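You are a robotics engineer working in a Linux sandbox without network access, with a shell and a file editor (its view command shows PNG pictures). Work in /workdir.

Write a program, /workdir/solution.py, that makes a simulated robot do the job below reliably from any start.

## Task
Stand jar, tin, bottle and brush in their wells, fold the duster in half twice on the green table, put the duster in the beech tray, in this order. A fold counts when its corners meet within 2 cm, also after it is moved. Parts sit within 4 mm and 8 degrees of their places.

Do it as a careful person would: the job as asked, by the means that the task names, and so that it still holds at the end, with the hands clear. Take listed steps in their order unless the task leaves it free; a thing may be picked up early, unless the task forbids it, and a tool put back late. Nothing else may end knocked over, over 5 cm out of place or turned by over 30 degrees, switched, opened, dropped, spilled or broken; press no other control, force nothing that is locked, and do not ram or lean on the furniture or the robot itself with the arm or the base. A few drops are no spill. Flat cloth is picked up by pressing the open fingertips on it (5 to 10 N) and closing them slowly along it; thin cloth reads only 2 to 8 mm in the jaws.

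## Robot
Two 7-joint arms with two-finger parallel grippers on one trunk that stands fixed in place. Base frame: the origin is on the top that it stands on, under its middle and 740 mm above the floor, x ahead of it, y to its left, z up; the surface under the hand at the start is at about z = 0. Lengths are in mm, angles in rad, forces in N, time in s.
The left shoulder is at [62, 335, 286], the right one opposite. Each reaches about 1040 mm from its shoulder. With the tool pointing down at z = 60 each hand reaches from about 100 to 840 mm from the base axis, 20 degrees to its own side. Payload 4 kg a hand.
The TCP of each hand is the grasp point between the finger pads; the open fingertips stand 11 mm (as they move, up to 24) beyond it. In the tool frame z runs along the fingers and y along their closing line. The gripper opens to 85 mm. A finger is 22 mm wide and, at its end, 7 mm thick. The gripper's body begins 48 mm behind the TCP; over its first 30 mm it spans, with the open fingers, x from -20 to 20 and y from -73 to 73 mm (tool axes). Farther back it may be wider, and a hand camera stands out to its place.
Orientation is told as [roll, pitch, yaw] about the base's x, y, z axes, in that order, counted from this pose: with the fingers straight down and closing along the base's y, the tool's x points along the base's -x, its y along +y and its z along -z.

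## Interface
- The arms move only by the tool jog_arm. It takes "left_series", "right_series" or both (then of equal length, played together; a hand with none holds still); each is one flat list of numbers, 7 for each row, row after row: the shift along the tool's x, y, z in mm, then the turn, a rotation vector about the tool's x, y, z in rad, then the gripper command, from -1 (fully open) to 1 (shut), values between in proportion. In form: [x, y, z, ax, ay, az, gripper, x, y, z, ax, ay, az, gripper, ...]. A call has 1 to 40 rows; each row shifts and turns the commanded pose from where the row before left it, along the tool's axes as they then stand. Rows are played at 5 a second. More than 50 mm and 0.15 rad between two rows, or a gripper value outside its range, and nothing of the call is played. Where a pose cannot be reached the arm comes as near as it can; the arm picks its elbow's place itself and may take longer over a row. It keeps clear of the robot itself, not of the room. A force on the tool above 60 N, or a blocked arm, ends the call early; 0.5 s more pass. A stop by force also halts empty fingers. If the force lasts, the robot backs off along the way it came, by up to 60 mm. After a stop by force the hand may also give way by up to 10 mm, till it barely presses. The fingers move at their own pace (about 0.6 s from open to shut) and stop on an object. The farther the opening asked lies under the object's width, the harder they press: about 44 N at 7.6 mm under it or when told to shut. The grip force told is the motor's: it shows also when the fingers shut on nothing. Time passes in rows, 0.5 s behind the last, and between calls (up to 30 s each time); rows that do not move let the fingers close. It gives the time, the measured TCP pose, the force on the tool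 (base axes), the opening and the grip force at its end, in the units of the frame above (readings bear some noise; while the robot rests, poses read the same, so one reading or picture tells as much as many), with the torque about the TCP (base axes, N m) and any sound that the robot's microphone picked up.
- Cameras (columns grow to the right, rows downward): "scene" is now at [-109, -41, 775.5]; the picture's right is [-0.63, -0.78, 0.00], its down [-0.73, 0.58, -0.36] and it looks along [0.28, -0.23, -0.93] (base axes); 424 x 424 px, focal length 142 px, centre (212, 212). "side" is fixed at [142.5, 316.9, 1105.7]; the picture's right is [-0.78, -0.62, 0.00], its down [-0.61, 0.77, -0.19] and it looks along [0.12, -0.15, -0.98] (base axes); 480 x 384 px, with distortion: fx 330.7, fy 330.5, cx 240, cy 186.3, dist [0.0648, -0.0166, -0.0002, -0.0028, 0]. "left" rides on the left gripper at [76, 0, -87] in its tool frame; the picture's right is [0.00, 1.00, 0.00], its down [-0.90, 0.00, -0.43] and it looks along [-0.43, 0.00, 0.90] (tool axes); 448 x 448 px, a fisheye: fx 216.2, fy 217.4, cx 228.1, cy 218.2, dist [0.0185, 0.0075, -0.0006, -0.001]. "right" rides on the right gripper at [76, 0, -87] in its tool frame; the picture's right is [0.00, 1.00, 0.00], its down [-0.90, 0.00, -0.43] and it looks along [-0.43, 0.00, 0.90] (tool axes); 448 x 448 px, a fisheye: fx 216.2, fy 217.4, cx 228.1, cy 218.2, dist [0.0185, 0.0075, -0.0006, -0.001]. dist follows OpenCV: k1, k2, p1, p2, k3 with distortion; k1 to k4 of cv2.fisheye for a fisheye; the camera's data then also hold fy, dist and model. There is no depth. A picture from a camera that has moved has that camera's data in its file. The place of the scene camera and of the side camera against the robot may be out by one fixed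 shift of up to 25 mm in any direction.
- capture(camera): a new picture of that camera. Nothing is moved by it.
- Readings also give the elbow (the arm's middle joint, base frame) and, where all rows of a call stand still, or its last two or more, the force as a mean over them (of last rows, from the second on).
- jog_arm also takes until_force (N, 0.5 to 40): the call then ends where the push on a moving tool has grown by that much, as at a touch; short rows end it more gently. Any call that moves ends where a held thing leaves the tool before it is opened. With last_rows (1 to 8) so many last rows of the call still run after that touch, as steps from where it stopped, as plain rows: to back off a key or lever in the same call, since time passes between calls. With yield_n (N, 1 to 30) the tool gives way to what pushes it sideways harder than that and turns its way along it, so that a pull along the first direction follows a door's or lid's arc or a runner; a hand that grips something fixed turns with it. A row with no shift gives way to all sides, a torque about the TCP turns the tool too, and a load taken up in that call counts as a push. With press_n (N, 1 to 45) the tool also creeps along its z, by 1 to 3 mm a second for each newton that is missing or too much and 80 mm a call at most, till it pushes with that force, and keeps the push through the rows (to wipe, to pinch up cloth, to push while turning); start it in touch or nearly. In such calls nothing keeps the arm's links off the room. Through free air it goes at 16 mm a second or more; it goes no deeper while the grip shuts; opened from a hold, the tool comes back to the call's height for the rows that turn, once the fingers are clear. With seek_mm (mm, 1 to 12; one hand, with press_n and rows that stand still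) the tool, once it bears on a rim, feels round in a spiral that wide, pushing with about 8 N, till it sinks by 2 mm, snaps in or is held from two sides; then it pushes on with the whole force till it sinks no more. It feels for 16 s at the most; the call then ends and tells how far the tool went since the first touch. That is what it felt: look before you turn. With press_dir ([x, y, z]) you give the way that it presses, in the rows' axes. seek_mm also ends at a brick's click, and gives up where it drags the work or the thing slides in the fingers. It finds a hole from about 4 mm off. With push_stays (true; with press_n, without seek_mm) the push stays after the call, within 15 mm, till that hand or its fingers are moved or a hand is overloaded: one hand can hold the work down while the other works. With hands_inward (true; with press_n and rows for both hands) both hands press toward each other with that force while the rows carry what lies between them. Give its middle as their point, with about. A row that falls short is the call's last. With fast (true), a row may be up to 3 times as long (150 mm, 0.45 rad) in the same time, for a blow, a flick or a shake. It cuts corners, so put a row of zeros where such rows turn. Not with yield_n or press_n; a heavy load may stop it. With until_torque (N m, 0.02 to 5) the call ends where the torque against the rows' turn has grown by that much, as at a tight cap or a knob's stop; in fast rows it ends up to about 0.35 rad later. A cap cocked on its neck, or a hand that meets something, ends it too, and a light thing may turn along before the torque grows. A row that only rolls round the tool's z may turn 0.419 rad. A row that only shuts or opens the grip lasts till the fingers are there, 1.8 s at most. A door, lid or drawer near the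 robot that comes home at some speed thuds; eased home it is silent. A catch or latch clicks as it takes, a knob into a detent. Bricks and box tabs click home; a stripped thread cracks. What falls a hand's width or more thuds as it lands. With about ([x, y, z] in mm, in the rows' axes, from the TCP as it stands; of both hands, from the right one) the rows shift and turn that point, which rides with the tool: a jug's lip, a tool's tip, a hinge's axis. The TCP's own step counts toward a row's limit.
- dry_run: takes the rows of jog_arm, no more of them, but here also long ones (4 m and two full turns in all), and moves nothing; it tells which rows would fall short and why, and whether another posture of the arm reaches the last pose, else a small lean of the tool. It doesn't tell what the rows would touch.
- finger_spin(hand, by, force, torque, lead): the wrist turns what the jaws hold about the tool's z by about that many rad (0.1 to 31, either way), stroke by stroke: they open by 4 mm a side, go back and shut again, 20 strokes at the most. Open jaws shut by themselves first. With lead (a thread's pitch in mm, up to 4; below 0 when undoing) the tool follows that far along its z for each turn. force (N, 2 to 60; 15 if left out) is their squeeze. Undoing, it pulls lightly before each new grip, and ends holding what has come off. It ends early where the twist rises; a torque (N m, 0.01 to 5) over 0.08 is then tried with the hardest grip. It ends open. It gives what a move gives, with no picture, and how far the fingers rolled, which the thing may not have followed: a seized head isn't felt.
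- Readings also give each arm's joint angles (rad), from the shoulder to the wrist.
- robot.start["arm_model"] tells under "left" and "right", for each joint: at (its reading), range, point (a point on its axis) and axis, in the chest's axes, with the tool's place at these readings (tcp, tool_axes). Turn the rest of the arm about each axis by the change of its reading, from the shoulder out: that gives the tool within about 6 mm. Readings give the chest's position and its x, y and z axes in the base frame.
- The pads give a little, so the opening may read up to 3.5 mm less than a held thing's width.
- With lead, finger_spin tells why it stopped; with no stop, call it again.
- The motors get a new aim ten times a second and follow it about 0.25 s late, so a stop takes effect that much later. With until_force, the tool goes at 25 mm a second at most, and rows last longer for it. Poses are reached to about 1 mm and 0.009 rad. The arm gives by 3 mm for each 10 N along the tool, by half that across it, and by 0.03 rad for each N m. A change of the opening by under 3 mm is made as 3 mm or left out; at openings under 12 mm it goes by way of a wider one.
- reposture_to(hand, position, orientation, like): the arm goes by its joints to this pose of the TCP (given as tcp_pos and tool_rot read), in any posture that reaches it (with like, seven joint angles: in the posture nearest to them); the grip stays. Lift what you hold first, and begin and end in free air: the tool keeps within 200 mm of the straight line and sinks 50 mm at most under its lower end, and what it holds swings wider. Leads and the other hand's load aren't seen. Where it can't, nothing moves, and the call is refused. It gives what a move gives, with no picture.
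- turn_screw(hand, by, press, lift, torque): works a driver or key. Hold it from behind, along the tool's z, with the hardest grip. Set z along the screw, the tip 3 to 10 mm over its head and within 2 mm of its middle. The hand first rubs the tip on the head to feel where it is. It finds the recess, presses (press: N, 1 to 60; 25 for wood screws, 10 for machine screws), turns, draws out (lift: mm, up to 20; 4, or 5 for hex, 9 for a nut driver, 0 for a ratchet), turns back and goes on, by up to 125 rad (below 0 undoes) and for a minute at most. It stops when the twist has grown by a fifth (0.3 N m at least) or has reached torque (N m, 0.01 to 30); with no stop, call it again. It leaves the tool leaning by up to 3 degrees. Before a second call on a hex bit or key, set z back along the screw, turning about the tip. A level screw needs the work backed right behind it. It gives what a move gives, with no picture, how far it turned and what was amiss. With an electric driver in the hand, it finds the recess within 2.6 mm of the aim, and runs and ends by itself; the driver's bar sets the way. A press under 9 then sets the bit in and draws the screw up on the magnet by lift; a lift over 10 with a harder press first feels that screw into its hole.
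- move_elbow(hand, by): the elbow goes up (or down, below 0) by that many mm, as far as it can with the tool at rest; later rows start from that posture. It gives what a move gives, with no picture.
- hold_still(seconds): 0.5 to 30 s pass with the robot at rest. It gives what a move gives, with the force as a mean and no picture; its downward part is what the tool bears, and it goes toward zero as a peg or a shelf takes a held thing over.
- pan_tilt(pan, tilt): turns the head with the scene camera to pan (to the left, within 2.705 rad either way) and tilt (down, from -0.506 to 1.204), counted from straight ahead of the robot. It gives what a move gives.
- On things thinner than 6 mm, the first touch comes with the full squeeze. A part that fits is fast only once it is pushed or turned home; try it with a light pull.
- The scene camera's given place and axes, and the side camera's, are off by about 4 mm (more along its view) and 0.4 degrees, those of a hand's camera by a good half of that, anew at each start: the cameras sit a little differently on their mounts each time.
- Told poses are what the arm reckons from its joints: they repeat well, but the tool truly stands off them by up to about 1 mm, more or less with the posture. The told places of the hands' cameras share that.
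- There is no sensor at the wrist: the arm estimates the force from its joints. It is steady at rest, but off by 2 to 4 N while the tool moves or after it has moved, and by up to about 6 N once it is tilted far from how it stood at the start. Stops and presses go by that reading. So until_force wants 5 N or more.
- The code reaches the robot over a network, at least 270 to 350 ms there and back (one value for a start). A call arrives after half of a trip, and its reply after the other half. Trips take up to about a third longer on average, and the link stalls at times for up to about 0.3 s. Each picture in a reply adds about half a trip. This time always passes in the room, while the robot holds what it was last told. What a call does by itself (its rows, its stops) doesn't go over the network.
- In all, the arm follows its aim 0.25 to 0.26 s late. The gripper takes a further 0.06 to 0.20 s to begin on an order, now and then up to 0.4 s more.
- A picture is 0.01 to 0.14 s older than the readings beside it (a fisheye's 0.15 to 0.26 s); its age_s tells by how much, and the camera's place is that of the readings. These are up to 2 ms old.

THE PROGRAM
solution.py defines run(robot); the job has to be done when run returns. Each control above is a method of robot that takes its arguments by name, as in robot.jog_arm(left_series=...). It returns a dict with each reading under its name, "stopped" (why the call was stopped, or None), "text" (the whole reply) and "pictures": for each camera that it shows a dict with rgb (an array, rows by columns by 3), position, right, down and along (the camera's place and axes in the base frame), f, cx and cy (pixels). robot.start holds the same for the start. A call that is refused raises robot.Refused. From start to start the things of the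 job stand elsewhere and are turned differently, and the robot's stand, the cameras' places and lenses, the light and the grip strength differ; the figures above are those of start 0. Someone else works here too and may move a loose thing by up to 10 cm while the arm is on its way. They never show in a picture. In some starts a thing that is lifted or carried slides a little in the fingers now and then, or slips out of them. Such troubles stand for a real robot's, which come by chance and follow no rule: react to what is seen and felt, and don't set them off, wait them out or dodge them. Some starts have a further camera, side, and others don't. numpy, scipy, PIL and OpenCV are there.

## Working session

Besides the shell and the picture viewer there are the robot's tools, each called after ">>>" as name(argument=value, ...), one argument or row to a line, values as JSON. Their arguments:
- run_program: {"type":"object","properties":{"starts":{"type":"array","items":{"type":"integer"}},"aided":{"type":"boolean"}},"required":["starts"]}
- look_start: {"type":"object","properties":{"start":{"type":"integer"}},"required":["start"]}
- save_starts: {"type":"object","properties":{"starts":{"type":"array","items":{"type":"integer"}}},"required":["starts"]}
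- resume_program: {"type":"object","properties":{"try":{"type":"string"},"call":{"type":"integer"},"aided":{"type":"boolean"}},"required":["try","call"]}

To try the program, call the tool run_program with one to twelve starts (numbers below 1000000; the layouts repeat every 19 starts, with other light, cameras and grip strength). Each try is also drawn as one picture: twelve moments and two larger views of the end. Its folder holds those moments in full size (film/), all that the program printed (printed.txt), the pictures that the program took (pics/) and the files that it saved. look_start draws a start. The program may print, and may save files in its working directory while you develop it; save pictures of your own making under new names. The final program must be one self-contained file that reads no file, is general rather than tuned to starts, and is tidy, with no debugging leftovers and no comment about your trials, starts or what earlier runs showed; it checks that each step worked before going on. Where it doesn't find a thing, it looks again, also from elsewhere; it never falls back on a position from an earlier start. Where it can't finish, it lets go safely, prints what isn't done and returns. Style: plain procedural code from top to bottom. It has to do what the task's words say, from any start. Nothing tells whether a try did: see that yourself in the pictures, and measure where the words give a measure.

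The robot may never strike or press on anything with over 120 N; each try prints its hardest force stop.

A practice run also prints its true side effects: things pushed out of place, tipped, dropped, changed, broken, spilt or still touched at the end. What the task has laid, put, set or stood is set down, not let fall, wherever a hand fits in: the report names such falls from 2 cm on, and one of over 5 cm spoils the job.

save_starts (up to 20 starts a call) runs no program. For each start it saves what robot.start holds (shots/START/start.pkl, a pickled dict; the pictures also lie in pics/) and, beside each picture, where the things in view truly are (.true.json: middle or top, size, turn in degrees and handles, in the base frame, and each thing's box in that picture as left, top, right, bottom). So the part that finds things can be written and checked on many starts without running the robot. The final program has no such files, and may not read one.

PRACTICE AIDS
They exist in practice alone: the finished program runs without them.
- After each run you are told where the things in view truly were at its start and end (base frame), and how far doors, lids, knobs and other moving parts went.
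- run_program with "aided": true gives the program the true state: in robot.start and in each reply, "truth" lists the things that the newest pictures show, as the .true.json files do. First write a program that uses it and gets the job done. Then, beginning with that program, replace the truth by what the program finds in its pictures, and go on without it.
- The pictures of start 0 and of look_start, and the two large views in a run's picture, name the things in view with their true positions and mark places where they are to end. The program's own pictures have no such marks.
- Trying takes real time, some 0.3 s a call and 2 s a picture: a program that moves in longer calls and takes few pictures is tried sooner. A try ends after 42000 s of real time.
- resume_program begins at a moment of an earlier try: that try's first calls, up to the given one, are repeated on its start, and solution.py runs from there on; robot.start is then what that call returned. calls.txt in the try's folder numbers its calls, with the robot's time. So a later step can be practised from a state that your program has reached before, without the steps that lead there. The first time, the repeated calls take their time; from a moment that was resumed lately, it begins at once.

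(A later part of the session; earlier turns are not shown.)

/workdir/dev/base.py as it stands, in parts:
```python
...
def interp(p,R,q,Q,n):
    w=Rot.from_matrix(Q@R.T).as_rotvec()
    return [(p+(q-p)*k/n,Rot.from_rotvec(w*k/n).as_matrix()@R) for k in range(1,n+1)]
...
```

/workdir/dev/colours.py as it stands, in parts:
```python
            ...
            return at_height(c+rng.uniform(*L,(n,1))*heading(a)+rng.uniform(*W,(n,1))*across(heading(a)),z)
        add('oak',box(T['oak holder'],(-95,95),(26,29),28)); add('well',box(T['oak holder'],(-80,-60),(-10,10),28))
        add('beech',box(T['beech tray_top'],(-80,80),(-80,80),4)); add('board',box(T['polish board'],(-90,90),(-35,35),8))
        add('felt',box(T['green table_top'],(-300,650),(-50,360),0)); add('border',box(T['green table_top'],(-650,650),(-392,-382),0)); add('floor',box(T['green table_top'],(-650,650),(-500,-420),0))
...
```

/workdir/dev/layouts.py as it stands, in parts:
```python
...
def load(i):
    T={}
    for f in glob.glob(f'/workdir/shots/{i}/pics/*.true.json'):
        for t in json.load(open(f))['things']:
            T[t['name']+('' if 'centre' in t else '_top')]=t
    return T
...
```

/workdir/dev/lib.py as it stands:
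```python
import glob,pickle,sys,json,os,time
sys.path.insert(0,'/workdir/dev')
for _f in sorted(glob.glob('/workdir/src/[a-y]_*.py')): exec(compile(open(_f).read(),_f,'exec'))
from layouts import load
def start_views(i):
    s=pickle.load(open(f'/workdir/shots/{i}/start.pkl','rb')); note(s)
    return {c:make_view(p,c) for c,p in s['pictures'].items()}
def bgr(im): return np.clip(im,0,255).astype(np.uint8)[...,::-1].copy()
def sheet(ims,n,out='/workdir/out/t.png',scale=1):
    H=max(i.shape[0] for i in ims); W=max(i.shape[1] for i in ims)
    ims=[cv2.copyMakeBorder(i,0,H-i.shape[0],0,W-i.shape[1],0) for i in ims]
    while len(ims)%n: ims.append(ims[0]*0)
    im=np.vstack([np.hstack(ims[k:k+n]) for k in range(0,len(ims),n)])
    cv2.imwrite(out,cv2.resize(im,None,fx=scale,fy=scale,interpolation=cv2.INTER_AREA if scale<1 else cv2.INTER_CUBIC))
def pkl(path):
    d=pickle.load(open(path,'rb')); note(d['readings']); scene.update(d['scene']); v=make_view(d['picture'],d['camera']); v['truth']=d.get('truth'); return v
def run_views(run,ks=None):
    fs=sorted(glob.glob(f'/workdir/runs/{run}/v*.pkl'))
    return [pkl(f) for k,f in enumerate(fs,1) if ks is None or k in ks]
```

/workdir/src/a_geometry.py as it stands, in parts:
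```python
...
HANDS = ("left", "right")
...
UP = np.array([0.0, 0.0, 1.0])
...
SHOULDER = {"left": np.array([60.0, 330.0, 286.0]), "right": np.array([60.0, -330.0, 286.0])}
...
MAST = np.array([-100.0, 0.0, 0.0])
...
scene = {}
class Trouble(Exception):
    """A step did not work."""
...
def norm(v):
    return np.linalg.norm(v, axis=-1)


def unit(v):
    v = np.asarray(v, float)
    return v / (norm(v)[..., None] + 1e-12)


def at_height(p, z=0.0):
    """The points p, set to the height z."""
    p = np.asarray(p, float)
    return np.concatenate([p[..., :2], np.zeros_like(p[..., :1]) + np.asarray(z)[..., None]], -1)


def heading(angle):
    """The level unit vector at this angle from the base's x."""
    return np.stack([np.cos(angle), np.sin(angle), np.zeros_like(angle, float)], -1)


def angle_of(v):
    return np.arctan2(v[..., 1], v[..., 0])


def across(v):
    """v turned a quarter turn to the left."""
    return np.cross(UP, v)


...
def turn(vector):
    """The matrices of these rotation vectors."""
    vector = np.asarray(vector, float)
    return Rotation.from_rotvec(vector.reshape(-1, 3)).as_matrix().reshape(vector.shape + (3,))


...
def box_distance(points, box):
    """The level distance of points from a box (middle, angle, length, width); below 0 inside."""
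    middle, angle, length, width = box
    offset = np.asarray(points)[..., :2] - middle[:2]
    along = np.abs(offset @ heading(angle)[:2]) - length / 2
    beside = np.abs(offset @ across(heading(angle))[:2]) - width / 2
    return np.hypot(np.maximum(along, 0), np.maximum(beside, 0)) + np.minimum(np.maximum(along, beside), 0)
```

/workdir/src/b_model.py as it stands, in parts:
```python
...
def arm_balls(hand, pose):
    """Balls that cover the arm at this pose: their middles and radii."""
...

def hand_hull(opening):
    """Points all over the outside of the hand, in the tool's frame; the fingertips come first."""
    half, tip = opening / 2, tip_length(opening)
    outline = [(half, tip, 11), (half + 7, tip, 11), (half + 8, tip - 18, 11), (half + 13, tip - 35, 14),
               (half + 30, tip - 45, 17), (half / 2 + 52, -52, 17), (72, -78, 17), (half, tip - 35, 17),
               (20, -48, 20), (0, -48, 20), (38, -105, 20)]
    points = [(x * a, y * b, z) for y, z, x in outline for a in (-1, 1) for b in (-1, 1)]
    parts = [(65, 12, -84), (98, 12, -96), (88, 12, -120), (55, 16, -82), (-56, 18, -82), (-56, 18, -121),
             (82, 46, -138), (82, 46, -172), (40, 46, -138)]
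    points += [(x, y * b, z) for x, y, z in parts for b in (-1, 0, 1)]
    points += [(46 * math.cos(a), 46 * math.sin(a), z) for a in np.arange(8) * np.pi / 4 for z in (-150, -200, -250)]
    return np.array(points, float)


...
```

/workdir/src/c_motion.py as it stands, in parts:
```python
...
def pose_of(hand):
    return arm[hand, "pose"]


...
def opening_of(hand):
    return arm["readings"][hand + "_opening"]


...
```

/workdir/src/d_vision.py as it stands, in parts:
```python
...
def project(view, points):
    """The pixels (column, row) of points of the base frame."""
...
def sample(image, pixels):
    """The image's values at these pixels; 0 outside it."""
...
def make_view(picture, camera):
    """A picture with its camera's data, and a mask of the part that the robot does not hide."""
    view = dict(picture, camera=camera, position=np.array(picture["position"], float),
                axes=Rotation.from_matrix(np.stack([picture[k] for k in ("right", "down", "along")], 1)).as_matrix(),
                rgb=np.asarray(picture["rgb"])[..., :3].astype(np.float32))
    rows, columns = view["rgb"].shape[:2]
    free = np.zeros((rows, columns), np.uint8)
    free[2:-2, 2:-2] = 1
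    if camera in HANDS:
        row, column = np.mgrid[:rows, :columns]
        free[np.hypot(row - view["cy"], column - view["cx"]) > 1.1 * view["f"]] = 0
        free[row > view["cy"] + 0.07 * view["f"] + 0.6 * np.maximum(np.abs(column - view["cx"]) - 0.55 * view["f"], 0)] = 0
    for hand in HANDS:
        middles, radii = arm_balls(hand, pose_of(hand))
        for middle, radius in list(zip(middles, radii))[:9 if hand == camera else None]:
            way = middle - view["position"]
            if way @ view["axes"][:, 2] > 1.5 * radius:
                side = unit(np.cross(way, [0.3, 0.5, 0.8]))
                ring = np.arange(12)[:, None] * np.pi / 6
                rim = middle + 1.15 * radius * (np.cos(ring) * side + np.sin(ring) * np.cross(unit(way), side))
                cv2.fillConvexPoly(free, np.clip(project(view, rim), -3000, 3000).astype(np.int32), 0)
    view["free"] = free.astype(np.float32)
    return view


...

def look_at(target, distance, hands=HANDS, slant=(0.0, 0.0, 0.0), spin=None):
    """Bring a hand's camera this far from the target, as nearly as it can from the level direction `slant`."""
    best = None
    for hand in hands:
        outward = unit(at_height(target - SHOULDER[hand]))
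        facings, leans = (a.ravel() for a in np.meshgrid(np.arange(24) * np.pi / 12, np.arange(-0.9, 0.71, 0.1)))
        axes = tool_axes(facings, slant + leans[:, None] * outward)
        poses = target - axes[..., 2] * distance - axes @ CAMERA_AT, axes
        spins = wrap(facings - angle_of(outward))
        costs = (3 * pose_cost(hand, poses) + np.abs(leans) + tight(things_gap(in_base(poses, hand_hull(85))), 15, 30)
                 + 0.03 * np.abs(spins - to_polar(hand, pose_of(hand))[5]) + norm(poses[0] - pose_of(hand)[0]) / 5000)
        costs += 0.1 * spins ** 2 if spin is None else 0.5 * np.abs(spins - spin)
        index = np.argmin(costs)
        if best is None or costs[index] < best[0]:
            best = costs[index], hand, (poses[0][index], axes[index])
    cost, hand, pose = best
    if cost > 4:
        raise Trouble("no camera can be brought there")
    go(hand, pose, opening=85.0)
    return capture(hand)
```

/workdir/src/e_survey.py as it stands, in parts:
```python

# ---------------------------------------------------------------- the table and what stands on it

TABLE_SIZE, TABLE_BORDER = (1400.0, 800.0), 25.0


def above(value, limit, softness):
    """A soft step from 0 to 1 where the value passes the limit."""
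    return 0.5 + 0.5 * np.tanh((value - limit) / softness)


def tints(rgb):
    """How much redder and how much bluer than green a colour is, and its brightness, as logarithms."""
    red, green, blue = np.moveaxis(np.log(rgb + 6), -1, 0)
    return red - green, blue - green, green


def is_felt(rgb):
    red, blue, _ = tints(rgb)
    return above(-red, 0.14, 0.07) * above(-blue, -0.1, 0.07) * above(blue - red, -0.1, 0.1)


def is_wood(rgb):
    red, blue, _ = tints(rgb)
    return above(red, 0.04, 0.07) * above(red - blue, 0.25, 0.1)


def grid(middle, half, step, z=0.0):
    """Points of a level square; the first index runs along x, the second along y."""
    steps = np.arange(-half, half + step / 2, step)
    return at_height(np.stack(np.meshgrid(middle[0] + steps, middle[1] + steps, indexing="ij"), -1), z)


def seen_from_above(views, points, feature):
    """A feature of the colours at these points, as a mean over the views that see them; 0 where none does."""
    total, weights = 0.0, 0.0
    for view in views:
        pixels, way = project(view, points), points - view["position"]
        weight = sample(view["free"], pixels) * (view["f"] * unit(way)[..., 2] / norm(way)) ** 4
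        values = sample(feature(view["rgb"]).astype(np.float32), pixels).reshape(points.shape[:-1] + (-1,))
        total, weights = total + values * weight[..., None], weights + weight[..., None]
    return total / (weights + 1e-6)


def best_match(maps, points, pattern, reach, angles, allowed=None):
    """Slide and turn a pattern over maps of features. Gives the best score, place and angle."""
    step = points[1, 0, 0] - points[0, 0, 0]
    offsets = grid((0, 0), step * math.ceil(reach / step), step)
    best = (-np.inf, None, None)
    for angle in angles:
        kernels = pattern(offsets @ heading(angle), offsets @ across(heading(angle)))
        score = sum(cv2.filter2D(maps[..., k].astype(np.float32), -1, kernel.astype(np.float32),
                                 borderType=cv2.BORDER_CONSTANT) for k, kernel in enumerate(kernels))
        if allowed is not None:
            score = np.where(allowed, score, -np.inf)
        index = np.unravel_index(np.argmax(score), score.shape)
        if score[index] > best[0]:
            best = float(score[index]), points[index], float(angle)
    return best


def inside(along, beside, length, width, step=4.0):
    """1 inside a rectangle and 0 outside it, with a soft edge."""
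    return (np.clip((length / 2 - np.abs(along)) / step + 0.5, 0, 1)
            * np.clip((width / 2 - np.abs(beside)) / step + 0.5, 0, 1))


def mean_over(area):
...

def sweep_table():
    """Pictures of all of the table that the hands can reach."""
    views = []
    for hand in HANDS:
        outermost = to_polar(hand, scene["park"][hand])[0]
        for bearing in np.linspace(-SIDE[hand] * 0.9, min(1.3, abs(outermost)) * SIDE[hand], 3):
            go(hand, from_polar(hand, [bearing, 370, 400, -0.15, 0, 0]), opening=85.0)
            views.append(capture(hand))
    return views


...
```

View /workdir/out/t.png

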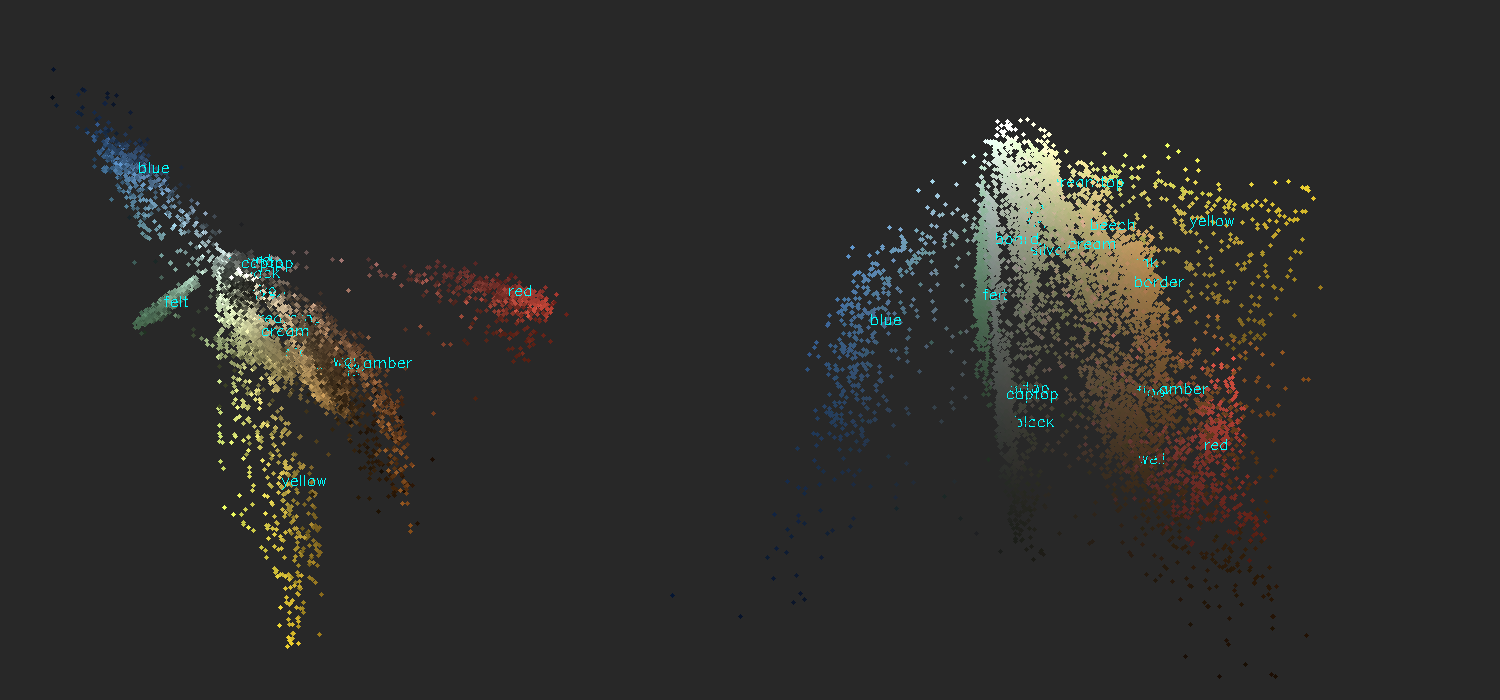

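```bash
cd /workdir && python3 - <<'E'
s=open('src/d_vision.py').read()
s=s.replace("""        free[row > view["cy"] + 0.07 * view["f"] + 0.6 * np.maximum(np.abs(column - view["cx"]) - 0.55 * view["f"], 0)] = 0
""","""        low, aside = (row - view["cy"]) / view["f"], np.abs(column - view["cx"]) / view["f"]
        between_fingers = (aside < opening_of(camera) / 270 - 0.02) & (low < 0.5)
        free[(low > 0.07 + 0.6 * np.maximum(aside - 0.55, 0)) & ~between_fingers] = 0
        view["tool"] = pose_of(camera)[1]
        view["position"] += view["tool"] @ scene.get((camera, "mount"), np.zeros(3))
""")
s=s.replace('''def look_at(''','''def above(value, limit, softness):
    """A soft step from 0 to 1 where the value passes the limit."""
    return 0.5 + 0.5 * np.tanh((value - limit) / softness)


def colours_of(rgb):
    """For each colour that matters here, how surely (0 to 1) each pixel shows it."""
    red, light, blue = np.moveaxis(np.log(rgb + 6), -1, 0)
    red, blue = red - light, blue - light
    plain = above(red, -0.09, 0.04) * above(-red, -0.2, 0.06) * above(blue, -0.33, 0.08) * above(-blue, -0.1, 0.05)
    return {"felt": above(-red, 0.14, 0.07) * above(-blue, -0.05, 0.06) * above(blue - red, -0.1, 0.1),
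            "wood": above(red, 0.04, 0.07) * above(red - blue, 0.25, 0.1),
            "blue": above(blue, 0.1, 0.06) * above(blue - red, 0.25, 0.1),
            "red": above(red, 0.5, 0.15) * above(red + blue, 0.4, 0.15),
            "yellow": above(-blue - 1.6 * red, 0.22, 0.1) * above(red, -0.06, 0.04) * above(light, 4.3, 0.2),
            "amber": above(red, 0.3, 0.1) * above(-red - blue, -0.45, 0.15) * above(-light, -4.9, 0.2),
            "pale": plain * above(light, 4.65, 0.15),
            "black": plain * above(-light, -4.7, 0.15),
            "dark": above(-light, -4.45, 0.2)}


def look_at(''')
s=s.replace("""    view["free"] = free.astype(np.float32)
""","""    view["free"] = free.astype(np.float32)
    view.update(colours_of(view["rgb"]))
""")
s+='''

def grid(middle, half, step, z=0.0):
    """Points of a level square; the first index runs along x, the second along y."""
    steps = np.arange(-half, half + step / 2, step)
    return at_height(np.stack(np.meshgrid(middle[0] + steps, middle[1] + steps, indexing="ij"), -1), z)


def seen_from_above(views, points, *colours):
    """How surely these points show each colour, as a mean over the views that see them; 0 where none does."""
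    total, weights = 0.0, 0.0
    for view in views:
        pixels, way = project(view, points), points - view["position"]
        weight = sample(view["free"], pixels) * (view["f"] * unit(way)[..., 2] / norm(way)) ** 4
        total, weights = total + np.array([sample(view[c], pixels) for c in colours]) * weight, weights + weight
    return total / (weights + 1e-6)


def inside(along, beside, length, width, step=4.0):
    """1 inside a rectangle and 0 outside it, with a soft edge."""
    return (np.clip((length / 2 - np.abs(along)) / step + 0.5, 0, 1)
            * np.clip((width / 2 - np.abs(beside)) / step + 0.5, 0, 1))


def best_match(maps, points, areas, reach, angles, allowed=True):
    """Slide and turn a pattern, one area for each map, to where the maps' means over the areas are greatest."""
    step = points[1, 0, 0] - points[0, 0, 0]
    offsets = grid((0, 0), step * math.ceil(reach / step), step)
    best = (-np.inf, None, None)
    for angle in angles:
        kernels = areas(offsets @ heading(angle), offsets @ across(heading(angle)))
        score = sum(cv2.filter2D(values.astype(np.float32), -1, (kernel / kernel.sum()).astype(np.float32),
                                 borderType=cv2.BORDER_CONSTANT) for values, kernel in zip(maps, kernels)) / len(maps)
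        score = np.where(allowed, score, -1)
        index = np.unravel_index(np.argmax(score), score.shape)
        if score[index] > best[0]:
            best = float(score[index]), points[index], float(angle)
    return best


def circle_edges(middle, axis, radius):
    """Points round a circle, and its direction at each."""
    first = unit(np.cross(axis, [0.3, 0.5, 0.8]))
    angles = np.linspace(0, 2 * np.pi, int(1.5 * radius) + 8, endpoint=False)[:, None]
    spokes = np.cos(angles) * first + np.sin(angles) * np.cross(axis, first)
    return np.stack([middle + radius * spokes, np.cross(axis, spokes)], 1)


def box_edges(box, z):
    """Points round a level rectangle, and its direction at each."""
    middle, angle, length, width = box
    edges = []
    for quarter, (long, wide) in enumerate([(length, width), (width, length)] * 2):
        way = heading(angle + quarter * np.pi / 2)
        edges += [(at_height(middle, z) + way * s + across(way) * wide / 2, way) for s in np.arange(2 - long / 2, long / 2, 4)]
    return np.array(edges)


def snap(view, edges, pivot, reach, swing=0.0, rise=False):
    """Shift a thing's edges, and turn them about the pivot, until they lie on steps of colour.

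    Gives the mean contrast across the edges, the shift and the turn.
    """
    edges = edges[sample(view["free"], project(view, edges[:, 0])) > 0.9]
    if len(edges) < 12:
        return 0.0, np.zeros(3), 0.0
    rays = edges[:, 0] - view["position"]
    sideways = unit(np.cross(edges[:, 1], rays)) * norm(rays)[:, None] / view["f"]
    sides = edges[:, 0] - pivot + np.array([sideways, -sideways])
    image = cv2.GaussianBlur(np.sqrt(view["rgb"]), (0, 0), 0.6)

    def contrast(shifts, angle):
        values = sample(image, project(view, sides @ turn(UP * angle).T + pivot + shifts[:, None, None]))
        return np.log1p(norm(values[:, 0] - values[:, 1])).mean(-1)

    shifts = grid((0, 0), reach, 1.0).reshape(-1, 3)
    angles = np.linspace(-swing, swing, 1 + 2 * math.ceil(swing * norm(sides).max() / 2))
    table = np.array([contrast(shifts, angle) for angle in angles])
    row, column = np.unravel_index(np.argmax(table), table.shape)
    start, scale = np.r_[shifts[column], angles[row]], np.array([1, 1, 2.0 * rise, 0.01 * (swing > 0)])
    fit = minimize(lambda p: -contrast((start + p * scale)[None, :3], start[3] + p[3] * scale[3])[0], np.zeros(4),
                   method="Nelder-Mead", options=dict(initial_simplex=np.eye(5, 4), xatol=0.03, fatol=1e-4))
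    found = start + fit.x * scale
    return -fit.fun, found[:3], found[3]
'''
open('src/d_vision.py','w').write(s)

s=open('src/e_survey.py').read()
tail=s[s.index('def sweep_table'):]
head='''

# ---------------------------------------------------------------- the table and what stands on it

TABLE_SIZE, TABLE_BORDER = (1400.0, 800.0), 25.0
HOLDER_SIZE, HOLDER_TOP, WELL_FLOOR = (205.0, 68.0), 28.0, 6.0
BOARD_SIZE, BOARD_TOP = (210.0, 100.0), 8.0
TRAY_SIZE, TRAY_TOP, TRAY_FLOOR = (205.0, 205.0), 26.0, 4.0

# The four things from foot to top, as bands: (height at its start, at its end, radius at its start, at its end, colour).
BANDS = {"jar": [(0, 41, 23, 23, "pale"), (41, 54, 22, 22, "black")],
         "tin": [(0, 19, 19, 19, "yellow"), (19, 43, 19, 19, "pale"), (43, 60, 19, 19, "yellow"), (60, 69, 18, 18, "pale")],
         "bottle": [(0, 18, 15, 15, "amber"), (18, 46, 15, 15, "pale"), (46, 56, 15, 15, "amber"),
                    (56, 68, 15, 8, "amber"), (68, 84, 9, 9, "black")],
         "brush": [(0, 52, 11, 11, "red"), (52, 63, 9, 9, "wood"), (63, 84, 9, 12, "pale"), (84, 90, 12, 10, "pale")]}
RADIUS = {name: bands[0][2] for name, bands in BANDS.items()}
HEIGHT = {name: bands[-1][1] for name, bands in BANDS.items()}
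WELL_AT = {"jar": -69.9, "tin": -14.7, "bottle": 33.8, "brush": 77.2}


def find_table(views):
    """Fit the table's felt into the views."""
    length, width = np.array(TABLE_SIZE) - 2 * TABLE_BORDER
    points = grid((0, 0), 1300, 10)
    felt, wood = seen_from_above(views, points, "felt", "wood")
    score, middle, angle = best_match([felt - wood], points, lambda a, b: [inside(a, b, length, width, 10)],
                                      790, np.radians(np.arange(0, 180, 1.5)))
    if score < 0.3:
        raise Trouble("the green table is not in view")
    scene["table"] = middle, angle, *TABLE_SIZE


def keep_box(name, match, size, height, least):
    score, middle, angle = match
    if score < least:
        raise Trouble(f"the {name} is not in view")
    scene["solids"][name] = (at_height(middle), angle, *size), height


def find_holder(views, middle, half):
    """Find the holder: a wooden bar with four dark wells, with felt round it."""
    def areas(along, beside):
        wells = sum(np.clip((RADIUS[name] - np.hypot(along - at, beside)) / 3 + 0.5, 0, 1) for name, at in WELL_AT.items())
        top = inside(along, beside, *HOLDER_SIZE)
        return top - wells, wells, inside(along, beside, *np.add(HOLDER_SIZE, 30)) - top

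    points = grid(middle, half, 3, HOLDER_TOP)
    felt, wood, dark = seen_from_above(views, points, "felt", "wood", "dark")
    match = best_match([wood * (1 - dark), dark * (1 - felt), felt], points, areas, 130, np.radians(np.arange(0, 360, 4)))
    keep_box("holder", match, HOLDER_SIZE, HOLDER_TOP, 0.5)


def find_board(views, middle, half):
    """Find the board: a pale top with a narrow wooden rim."""
    def areas(along, beside):
        top, whole = inside(along, beside, *np.subtract(BOARD_SIZE, 10)), inside(along, beside, *BOARD_SIZE)
        return top, whole - top, inside(along, beside, *np.add(BOARD_SIZE, 24)) - whole

    points = grid(middle, half, 3, BOARD_TOP)
    felt, wood, pale = seen_from_above(views, points, "felt", "wood", "pale")
    match = best_match([pale - felt, wood, felt], points, areas, 135, np.radians(np.arange(0, 180, 3)))
    keep_box("board", match, BOARD_SIZE, BOARD_TOP, 0.4)


def find_tray(views, middle, half):
    """Find the tray: a square of light wood with felt round it."""
    def areas(along, beside):
        whole = inside(along, beside, *TRAY_SIZE)
        return whole, inside(along, beside, *np.add(TRAY_SIZE, 24)) - whole

    points = grid(middle, half, 3, TRAY_TOP - 6)
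    felt, wood, dark = seen_from_above(views, points, "felt", "wood", "dark")
    match = best_match([wood * (1 - dark) - felt, felt], points, areas, 165, np.radians(np.arange(0, 90, 2)))
    keep_box("tray", match, TRAY_SIZE, TRAY_TOP, 0.55)


def well_of(name):
    middle, angle = scene["solids"]["holder"][0][:2]
    return at_height(middle + heading(angle) * WELL_AT[name], WELL_FLOOR)


def fit_holder(view, reach=8.0, rise=False):
    """Fit the holder's rim and its empty wells to a close view. Gives the contrast, the middle of its top and its angle."""
    box = scene["solids"]["holder"][0]
    edges = [circle_edges(at_height(well_of(name), HOLDER_TOP), UP, RADIUS[name] + 1) for name in BANDS if not in_well(name)]
    middle = at_height(box[0], HOLDER_TOP)
    contrast, shift, angle = snap(view, np.concatenate(edges + [box_edges(box, HOLDER_TOP)]), middle, reach, reach / 130, rise)
    return contrast, middle + shift, box[1] + angle


def ground(points):
    """The height of what a thing would stand on at these points."""
    return np.select([box_distance(points, scene["solids"][name][0]) < 0 for name in ("holder", "board")],
                     [WELL_FLOOR, BOARD_TOP], 0.0)


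def in_well(name):
    return name in scene and scene[name][1][2] > 0.9 and norm((scene[name][0] - well_of(name))[:2]) < 4.5


def keep_item(name, foot, axis):
    """Note where a thing stands or lies: the middle of its foot, and the way to its top."""
    scene[name] = foot, axis
    width, lying = 2 * RADIUS[name], axis[2] < 0.5
    box = foot + axis * HEIGHT[name] / 2, angle_of(axis), HEIGHT[name] if lying else width, width
    scene["solids"][name] = box, foot[2] + (RADIUS[name] if lying else HEIGHT[name])


def item_scores(name, views, feet, axis):
    """How well the views agree (0 to 1) with the thing's colours, were its foot at these places."""
    bands = BANDS[name]
    totals, weights = np.zeros((2, len(bands) + 1, len(feet)))
    for view in views:
        way = view["position"] - (feet + axis * HEIGHT[name] / 2)
        along = unit(way) @ axis
        toward = unit(unit(way) - axis * along[:, None])
        spokes = np.array([math.cos(a) * toward + math.sin(a) * np.cross(axis, toward) for a in (-0.8, 0, 0.8)])
        patches = [([feet + axis * (low + (high - low) * s) + spokes * (wide + (narrow - wide) * s) for s in (0.25, 0.75)],
                    colour, (1 - along ** 2) * (high - low) / 20) for low, high, wide, narrow, colour in bands]
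        patches.append(([feet + axis * HEIGHT[name] + spokes * bands[-1][3] * s for s in (-0.7, 0.7)],
                        bands[-1][4], np.maximum(along, 0) ** 2))
        for index, (points, colour, size) in enumerate(patches):
            points = np.concatenate(points)
            pixels = project(view, points)
            weight = sample(view["free"], pixels) * size * (400 / norm(way)) ** 4
            weight *= (points[..., 2] > HOLDER_TOP) | (box_distance(points, scene["solids"]["holder"][0]) > 0)
            totals[index] += np.sum(sample(view[colour], pixels) * weight, 0)
            weights[index] += np.sum(weight, 0)
    means, shares = (totals + 0.003) / (weights + 0.03), np.sqrt(weights / (weights.max(0) + 1e-9)) + 0.01
    return np.exp(np.sum(shares * np.log(means + 0.03), 0) / np.sum(shares, 0))


def find_item(name, views, middle, half):
    """Find one of the four things, standing or lying."""
    points = grid(middle, half, 4).reshape(-1, 3)
    points = points[box_distance(points, scene["table"]) < 10]
    for other in BANDS:
        if other != name and other in scene:
            points = points[box_distance(points, scene["solids"][other][0]) > 0]
    feet = at_height(points, ground(points))
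    scores = item_scores(name, views, feet, UP)
    best = scores.max(), feet[np.argmax(scores)], UP
    middles = feet + UP * RADIUS[name]
    likely = np.prod(seen_from_above(views, middles, *{band[4] for band in BANDS[name]}, spread=7), 0)
    middles = middles[np.argsort(-likely)[:600]]
    for axis in heading(np.radians(np.arange(0, 360, 10))):
        feet = middles - axis * HEIGHT[name] / 2
        scores = item_scores(name, views, feet, axis)
        if scores.max() > best[0]:
            best = scores.max(), feet[np.argmax(scores)], axis
    if best[0] < 0.3:
        raise Trouble(f"the {name} is not in view")
    keep_item(name, *best[1:])
    return best[0]


def fit_item(name, view, reach=8.0):
    """Fit the thing's outline and bands to a close view. Gives the contrast, its foot and its axis."""
    foot, axis = scene[name]
    heights, radii = np.array([[band[:2], band[2:4]] for band in BANDS[name]], float).transpose(1, 0, 2).reshape(2, -1)
    middle = foot + axis * HEIGHT[name] / 2
    edges = [circle_edges(foot + axis * z, axis, r) for z, r in sorted(set(zip(heights, radii)))]
    side = np.cross(axis, unit(middle - view["position"]))
    if norm(side) > 0.35:
        edges += [[(foot + axis * z + sign * unit(side) * np.interp(z, heights, radii), axis)
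                   for z in np.arange(2, HEIGHT[name], 3)] for sign in (-1, 1)]
    edges = np.concatenate(edges)
    sight = edges[:, :1] + unit(view["position"] - edges[:, :1]) * np.arange(2, 100, 2)[:, None] - foot
    hidden = norm(np.cross(sight, axis)) < np.interp(sight @ axis, heights, radii, left=0, right=0) - 0.3
    sunk = (edges[:, 0, 2] < HOLDER_TOP) & (box_distance(edges[:, 0], scene["solids"]["holder"][0]) < 0)
    contrast, shift, angle = snap(view, edges[~hidden.any(1) & ~sunk], middle, reach, 0.25 * (axis[2] < 0.5))
    axis = turn(UP * angle) @ axis
    return contrast, middle + shift - axis * HEIGHT[name] / 2, axis


'''
open('src/e_survey.py','w').write(head+tail)
s=open('src/d_vision.py').read()
s=s.replace("def seen_from_above(views, points, *colours):","def seen_from_above(views, points, *colours, spread=0):")
s=s.replace("""        total, weights = total + np.array([sample(view[c], pixels) for c in colours]) * weight, weights + weight
""","""        images = [ndimage.maximum_filter(view[colour], 1 + 2 * spread) for colour in colours]
        total, weights = total + np.array([sample(image, pixels) for image in images]) * weight, weights + weight
""")
open('src/d_vision.py','w').write(s)
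E
cat > dev/t_survey.py <<'E'
exec(open('/workdir/dev/lib.py').read())
runs=sys.argv[1:] or [f'024_start{s}' for s in range(19,31)]+[f'023_start{s}' for s in(0,3,4)]
def tr(T,n): return [t for k,t in T.items() if n in k and 'centre' in t or (n=='tray' and 'tray' in k)][0]
_kb=keep_box
def keep_box(name,match,*a): SC[name]=match[0]; _kb(name,match,*a[:2],0)
for r in runs:
    s=int(r.split('start')[1]); T=load(s%19); scene.clear(); V=run_views(r,range(1,7)); scene['solids']={}; SC={}
    t0=time.time(); m=scene['table'][0]; out=r[4:]
    for n,f,per in(('holder',find_holder,360),('board',find_board,180),('tray',find_tray,90)):
        f(V,m,810); b=scene['solids'][n][0]; t=tr(T,n)
        out+=f" | {n[:3]} {SC[n]:.2f} {norm((b[0]-t.get('centre',t.get('top')))[:2]):.0f} {(np.degrees(b[1])-t['yaw']+per/2)%per-per/2:.0f}"
    t1=time.time()
    for n in('brush','tin','jar','bottle'):
        try: sc=find_item(n,V,m,810)
        except Trouble: out+=f' | {n} MISSING'; continue
        t=tr(T,n); foot,ax=scene[n]
        out+=f" | {n[:3]} {sc:.2f} {norm(foot+ax*HEIGHT[n]/2-t['centre']):.0f} {'S' if ax[2]>.5 else 'L%.0f'%np.degrees(angle_of(ax))}{'' if (ax[2]>.5)==(t['tilt']==0) else ' WRONG'}"
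    print(out,f'{t1-t0:.1f}s {time.time()-t1:.1f}s')
E
python3 dev/t_survey.py
```

```text
start19 | hol 0.82 1 -1 | boa 0.59 1 3 | tra 0.55 4 -3 | bru 0.77 3 S | tin 0.75 10 S | jar 0.87 430 S | bot 0.69 558 S WRONG 10.1s 7.9s
start20 | hol 0.76 3 1 | boa 0.68 3 1 | tra 0.57 3 -5 | bru 0.88 2 S | tin 0.84 4 S | jar 0.90 584 S | bot 0.73 1 L0 10.1s 7.9s
start21 | hol 0.77 4 -1 | boa 0.57 3 0 | tra 0.63 12 0 | bru 0.74 2 S | tin 0.78 2 S | jar 0.93 569 S | bot 0.66 911 S WRONG 10.1s 7.9s
start22 | hol 0.73 4 2 | boa 0.65 1 0 | tra 0.63 6 -1 | bru 0.81 4 S | tin 0.81 7 L0 | jar 0.91 336 S | bot 0.70 2 S 10.0s 7.4s
start23 | hol 0.73 5 -1 | boa 0.60 4 0 | tra 0.64 8 2 | bru 0.75 143 S | tin 0.78 6 L180 | jar 0.89 377 L-110 WRONG | bot 0.65 5 S 10.0s 7.9s
start24 | hol 0.78 2 -2 | boa 0.66 1 0 | tra 0.60 14 3 | bru 0.83 1 S | tin 0.86 3 L180 | jar 0.87 748 S | bot 0.63 826 S 10.5s 6.8s
start25 | hol 0.77 2 0 | boa 0.67 1 0 | tra 0.51 14 2 | bru 0.81 1 S | tin 0.70 1 L-100 | jar 0.94 658 L-70 WRONG | bot 0.65 955 S 10.2s 7.9s
start26 | hol 0.72 1 -1 | boa 0.66 1 1 | tra 0.50 13 0 | bru 0.81 280 L180 WRONG | tin 0.79 4 L0 | jar 0.93 290 S | bot 0.48 3 S 9.8s 7.4s
start27 | hol 0.74 3 -1 | boa 0.67 1 0 | tra 0.54 13 -1 | bru 0.78 2 S | tin 0.77 2 S | jar 0.92 370 S | bot 0.67 4 S 10.1s 7.6s
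start28 | hol 0.75 2 -2 | boa 0.61 3 0 | tra 0.62 5 0 | bru 0.81 1 S | tin 0.80 2 S | jar 0.94 400 S | bot 0.80 613 S WRONG 10.6s 7.5s
start29 | hol 0.80 0 1 | boa 0.63 2 0 | tra 0.56 9 -2 | bru 0.79 4 S | tin 0.70 4 S | jar 0.91 337 S | bot 0.62 793 S 10.3s 7.5s
start30 | hol 0.71 3 -2 | boa 0.66 6 -1 | tra 0.60 16 2 | bru 0.80 6 S | tin 0.73 5 S | jar 0.93 712 S | bot 0.72 4 L-80 10.1s 7.6s
start0 | hol 0.79 2 -1 | boa 0.68 1 0 | tra 0.62 11 -1 | bru 0.80 0 S | tin 0.79 2 S | jar 0.95 319 L-120 WRONG | bot 0.78 519 S WRONG 10.0s 7.3s
start3 | hol 0.75 5 2 | boa 0.61 2 0 | tra 0.63 2 -5 | bru 0.79 5 S | tin 0.83 6 L0 | jar 0.84 5 S | bot 0.56 3 S 8.9s 6.5s
start4 | hol 0.78 5 -1 | boa 0.56 4 0 | tra 0.47 10 0 | bru 0.78 2 S | tin 0.87 3 L180 | jar 0.84 677 S | bot 0.67 1 S 8.8s 6.5s
```

```bash
cd /workdir && cat > /tmp/a.py <<'E'
exec(open('/workdir/dev/lib.py').read())
ims=[]
for r in ['024_start19','024_start21','024_start23','024_start26']:
    s=int(r.split('start')[1]); T=load(s%19); scene.clear(); V=run_views(r,range(1,7)); scene['solids']={}
    m=scene['table'][0]; find_holder(V,np.array(T['oak holder']['centre']),100); find_board(V,np.array(T['polish board']['centre']),100)
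    for n in('brush','tin','jar','bottle'): find_item(n,V,m,810)
    print(r,{n:scene[n][0].round() for n in BANDS})
    for v in V[:5]:
        im=bgr(v['rgb']*(0.6+0.4*v['free'][...,None]))
        for n in BANDS:
            f,a=scene[n]; p=project(v,np.array([f,f+a*HEIGHT[n]])).astype(int); cv2.line(im,tuple(p[0].tolist()),tuple(p[1].tolist()),(255,0,255),1); cv2.putText(im,n[:3],tuple((p[1]+5).tolist()),0,.4,(0,255,255),1)
        ims.append(im[:330])
sheet(ims,5,scale=.85)
E
python3 /tmp/a.py
```

```text
024_start19 {'jar': array([  80., -346.,    0.]), 'tin': array([ 144., -130.,    0.]), 'bottle': array([-140., -622.,    0.]), 'brush': array([268., -50.,   8.])}
024_start21 {'jar': array([  76., -308.,    0.]), 'tin': array([416., -68.,   8.]), 'bottle': array([-196.,  512.,    0.]), 'brush': array([468.,  36.,   8.])}
024_start23 {'jar': array([21., 53., 23.]), 'tin': array([290., -24.,  19.]), 'bottle': array([364.,  48.,   8.]), 'brush': array([320.,   0.,   8.])}
024_start26 {'jar': array([ 78., 354.,   0.]), 'tin': array([360., -50.,  19.]), 'bottle': array([266., -74.,   8.]), 'brush': array([63., 76., 17.])}
```

View /workdir/out/t.png

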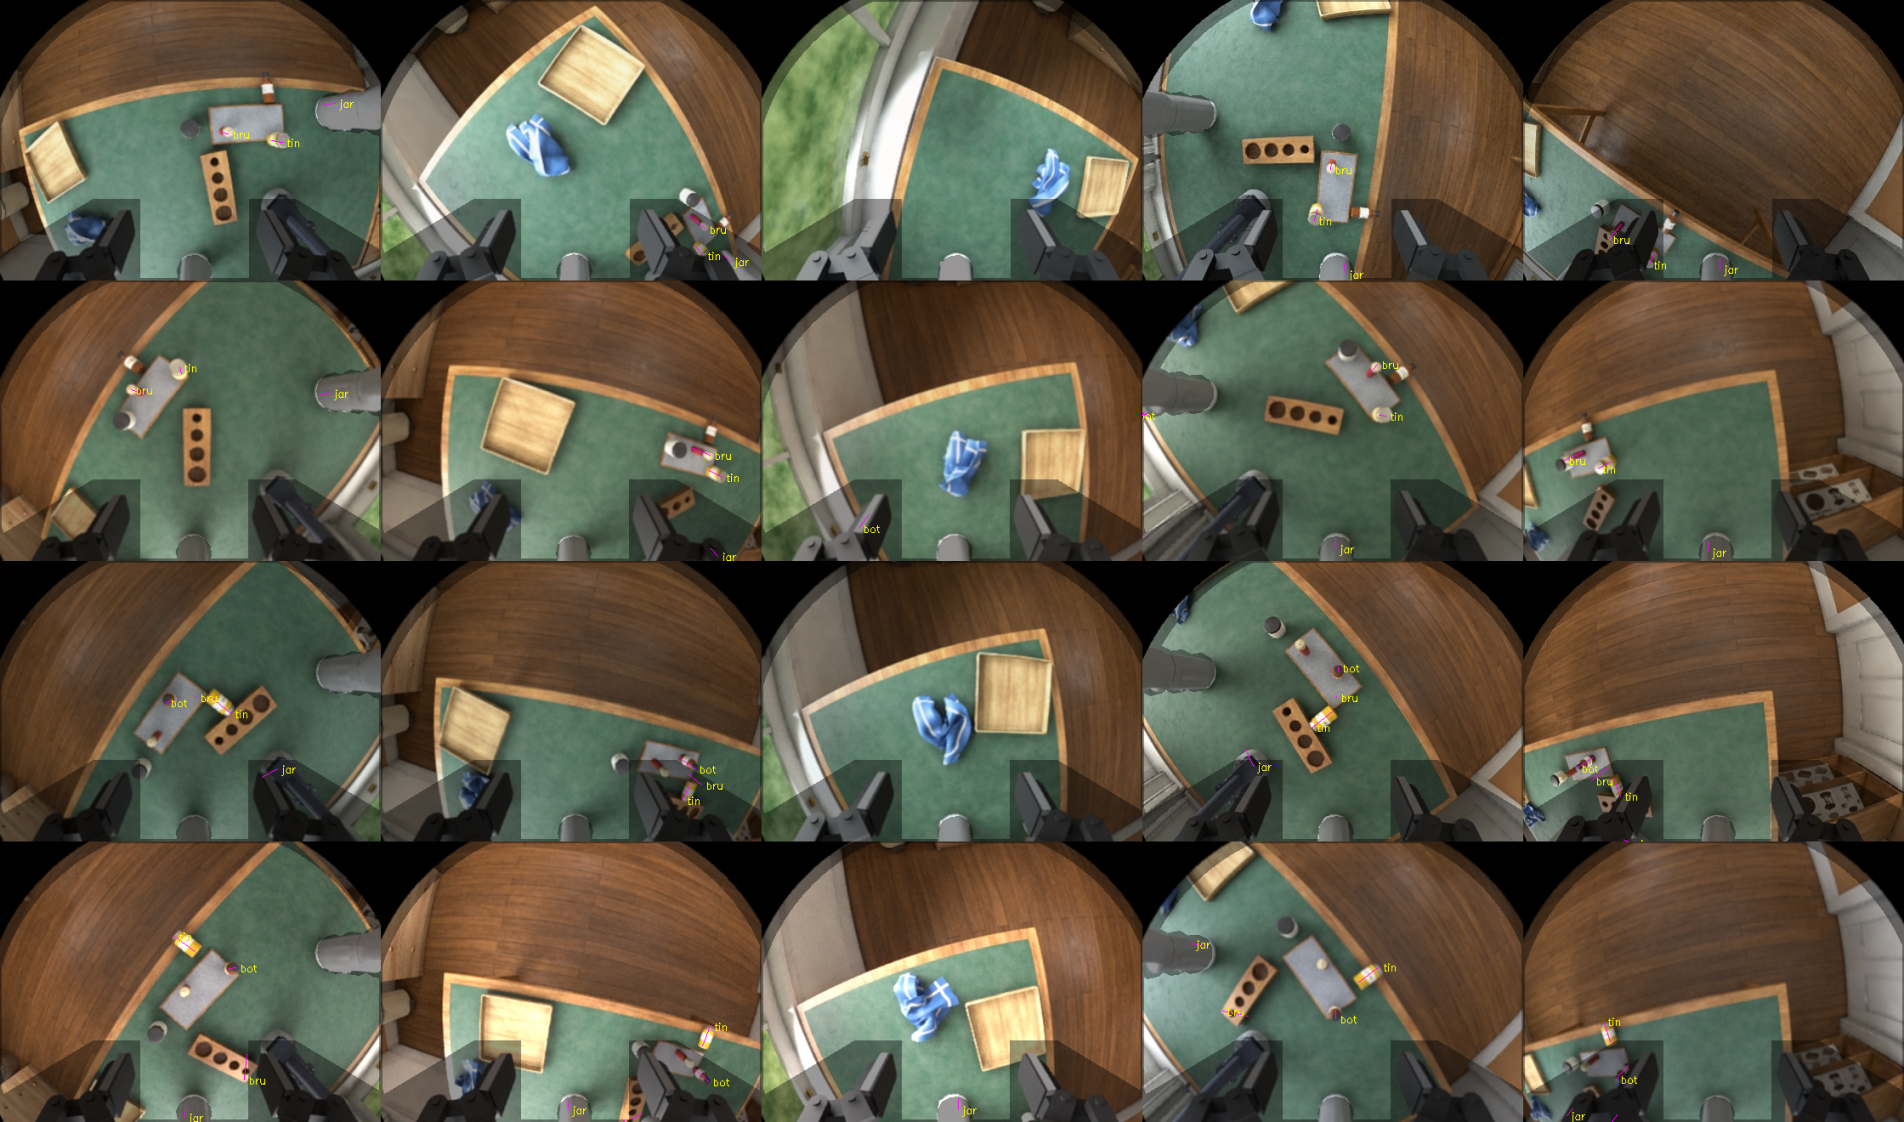

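```bash
cd /workdir && python3 - <<'E'
s=open('src/e_survey.py').read()
s=s.replace("""    totals, weights = np.zeros((2, len(bands) + 1, len(feet)))
""","""    totals, weights = ({band[4]: 0.0 for band in bands} for _ in range(2))
""")
s=s.replace("for index, (points, colour, size) in enumerate(patches):","for points, colour, size in patches:")
s=s.replace("totals[index] +=","totals[colour] +=").replace("weights[index] +=","weights[colour] +=")
s=s.replace("""    means, shares = (totals + 0.003) / (weights + 0.03), np.sqrt(weights / (weights.max(0) + 1e-9)) + 0.01
    return np.exp(np.sum(shares * np.log(means + 0.03), 0) / np.sum(shares, 0))
""","""    return np.prod([totals[colour] / (weights[colour] + 0.2) + 0.01 for colour in totals], 0) ** (1 / len(totals))
""")
s=s.replace("""    points = points[box_distance(points, scene["table"]) < 10]
""","""    points = points[(box_distance(points, scene["table"]) < 10) & (feet_gap(points) > 20)]
""")
s=s.replace('''(52, 63, 9, 9, "wood")''','''(52, 63, 9, 9, None)''')
s=s.replace("({band[4]: 0.0 for band in bands} for","({band[4]: 0.0 for band in bands if band[4]} for").replace("for low, high, wide, narrow, colour in bands]","for low, high, wide, narrow, colour in bands if colour]")
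s=s.replace("*{band[4] for band in BANDS[name]}","*{band[4] for band in BANDS[name] if band[4]}")
s=s.replace("""    felt, wood, dark = seen_from_above(views, points, "felt", "wood", "dark")
    match = best_match([wood * (1 - dark) - felt, felt],""","""    felt, wood, pale, dark = seen_from_above(views, points, "felt", "wood", "pale", "dark")
    match = best_match([np.minimum(wood + pale, 1) * (1 - dark) - felt, felt],""")
open('src/e_survey.py','w').write(s)
s=open('src/b_model.py').read()
s=s.replace('''def hand_hull(''','''def feet_gap(points):
    """The level distance of points from the feet of the arms and of the mast."""
    return np.min([norm((points - foot)[..., :2]) - 55 for foot in (*SHOULDER.values(), MAST)], 0)


def hand_hull(''')
open('src/b_model.py','w').write(s)
s=open('src/d_vision.py').read()
old=s[s.index("    for hand in HANDS:\n        middles, radii = arm_balls"):s.index('    view["free"] =')]
new='''    balls = [(MAST + UP * z, 48.0) for z in range(20, 620, 50)] if camera in HANDS else []
    for hand in HANDS:
        balls += list(zip(*arm_balls(hand, pose_of(hand))))[:9 if hand == camera else None]
    for middle, radius in balls:
        way = middle - view["position"]
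        if way @ view["axes"][:, 2] > 1.5 * radius:
            rim = circle_edges(middle, unit(way), 1.15 * radius)[:, 0]
            cv2.fillConvexPoly(free, np.clip(project(view, rim), -3000, 3000).astype(np.int32), 0)
'''
s=s.replace(old,new)
open('src/d_vision.py','w').write(s)
E
sed -i 's/f(V,m,810); b=/f(V,np.array(tr(T,n).get("centre",tr(T,n).get("top")))+30,810 if len(sys.argv)>1 else 240); b=/' dev/t_survey.py; python3 dev/t_survey.py
```

```text
start19 | hol 0.82 0 -1 | boa 0.59 3 3 | tra 0.71 3 -1 | bru 0.56 3 S | tin 0.66 10 S | jar 0.80 3 S | bot 0.64 3 L-50 1.1s 6.1s
start20 | hol 0.75 3 1 | boa 0.68 4 1 | tra 0.68 3 -5 | bru 0.83 2 S | tin 0.76 4 S | jar 0.81 3 S | bot 0.65 21 L180 1.1s 6.1s
start21 | hol 0.77 3 -1 | boa 0.57 0 0 | tra 0.66 15 2 | bru 0.65 2 S | tin 0.69 2 S | jar 0.89 0 S | bot 0.57 16 L160 1.1s 6.1s
start22 | hol 0.74 4 2 | boa 0.66 3 0 | tra 0.66 7 -1 | bru 0.74 4 S | tin 0.85 6 L0 | jar 0.88 5 S | bot 0.72 2 S 1.1s 6.3s
start23 | hol 0.74 4 -1 | boa 0.61 4 0 | tra 0.68 9 0 | bru 0.62 2 S | tin 0.80 6 L180 | jar 0.81 3 S | bot 0.64 5 S 1.2s 6.7s
start24 | hol 0.78 3 -2 | boa 0.67 0 0 | tra 0.69 13 3 | bru 0.76 1 S | tin 0.88 3 L180 | jar 0.80 2 S | bot 0.60 2 S 1.2s 6.9s
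start25 | hol 0.77 0 0 | boa 0.66 3 0 | tra 0.63 13 2 | bru 0.76 6 S | tin 0.78 4 L-100 | jar 0.87 2 S | bot 0.65 1 S 1.2s 7.1s
start26 | hol 0.72 0 -1 | boa 0.66 3 1 | tra 0.68 13 0 | brush MISSING | tin 0.85 4 L0 | jar 0.81 1 S | bot 0.55 33 L-130 WRONG 1.2s 7.3s
start27 | hol 0.74 3 -1 | boa 0.67 3 0 | tra 0.64 13 -1 | bru 0.67 2 S | tin 0.68 2 S | jar 0.89 3 S | bot 0.66 4 S 1.2s 7.3s
start28 | hol 0.76 3 -2 | boa 0.62 3 0 | tra 0.67 6 0 | bru 0.73 1 S | tin 0.69 2 S | jar 0.89 28 L160 WRONG | bot 0.63 4 L-50 1.2s 7.2s
start29 | hol 0.80 0 1 | boa 0.63 0 0 | tra 0.70 9 0 | bru 0.69 4 S | tin 0.59 4 S | jar 0.77 4 S | bot 0.61 1 S 1.3s 7.1s
start30 | hol 0.72 4 -2 | boa 0.67 4 -1 | tra 0.63 16 2 | bru 0.72 6 S | tin 0.64 5 S | jar 0.85 4 S | bot 0.76 4 L-80 1.3s 7.5s
start0 | hol 0.79 3 -1 | boa 0.68 0 0 | tra 0.67 9 -1 | bru 0.60 0 S | tin 0.70 11 S | jar 0.87 2 S | bot 0.66 4 L-40 1.2s 7.1s
start3 | hol 0.75 4 2 | boa 0.61 3 0 | tra 0.68 0 -5 | bru 0.72 5 S | tin 0.86 6 L0 | jar 0.85 5 S | bot 0.59 3 S 1.3s 7.0s
start4 | hol 0.78 4 -1 | boa 0.56 3 0 | tra 0.73 9 0 | bru 0.66 2 S | tin 0.86 3 L180 | jar 0.68 3 S | bot 0.65 1 S 1.2s 7.0s
```

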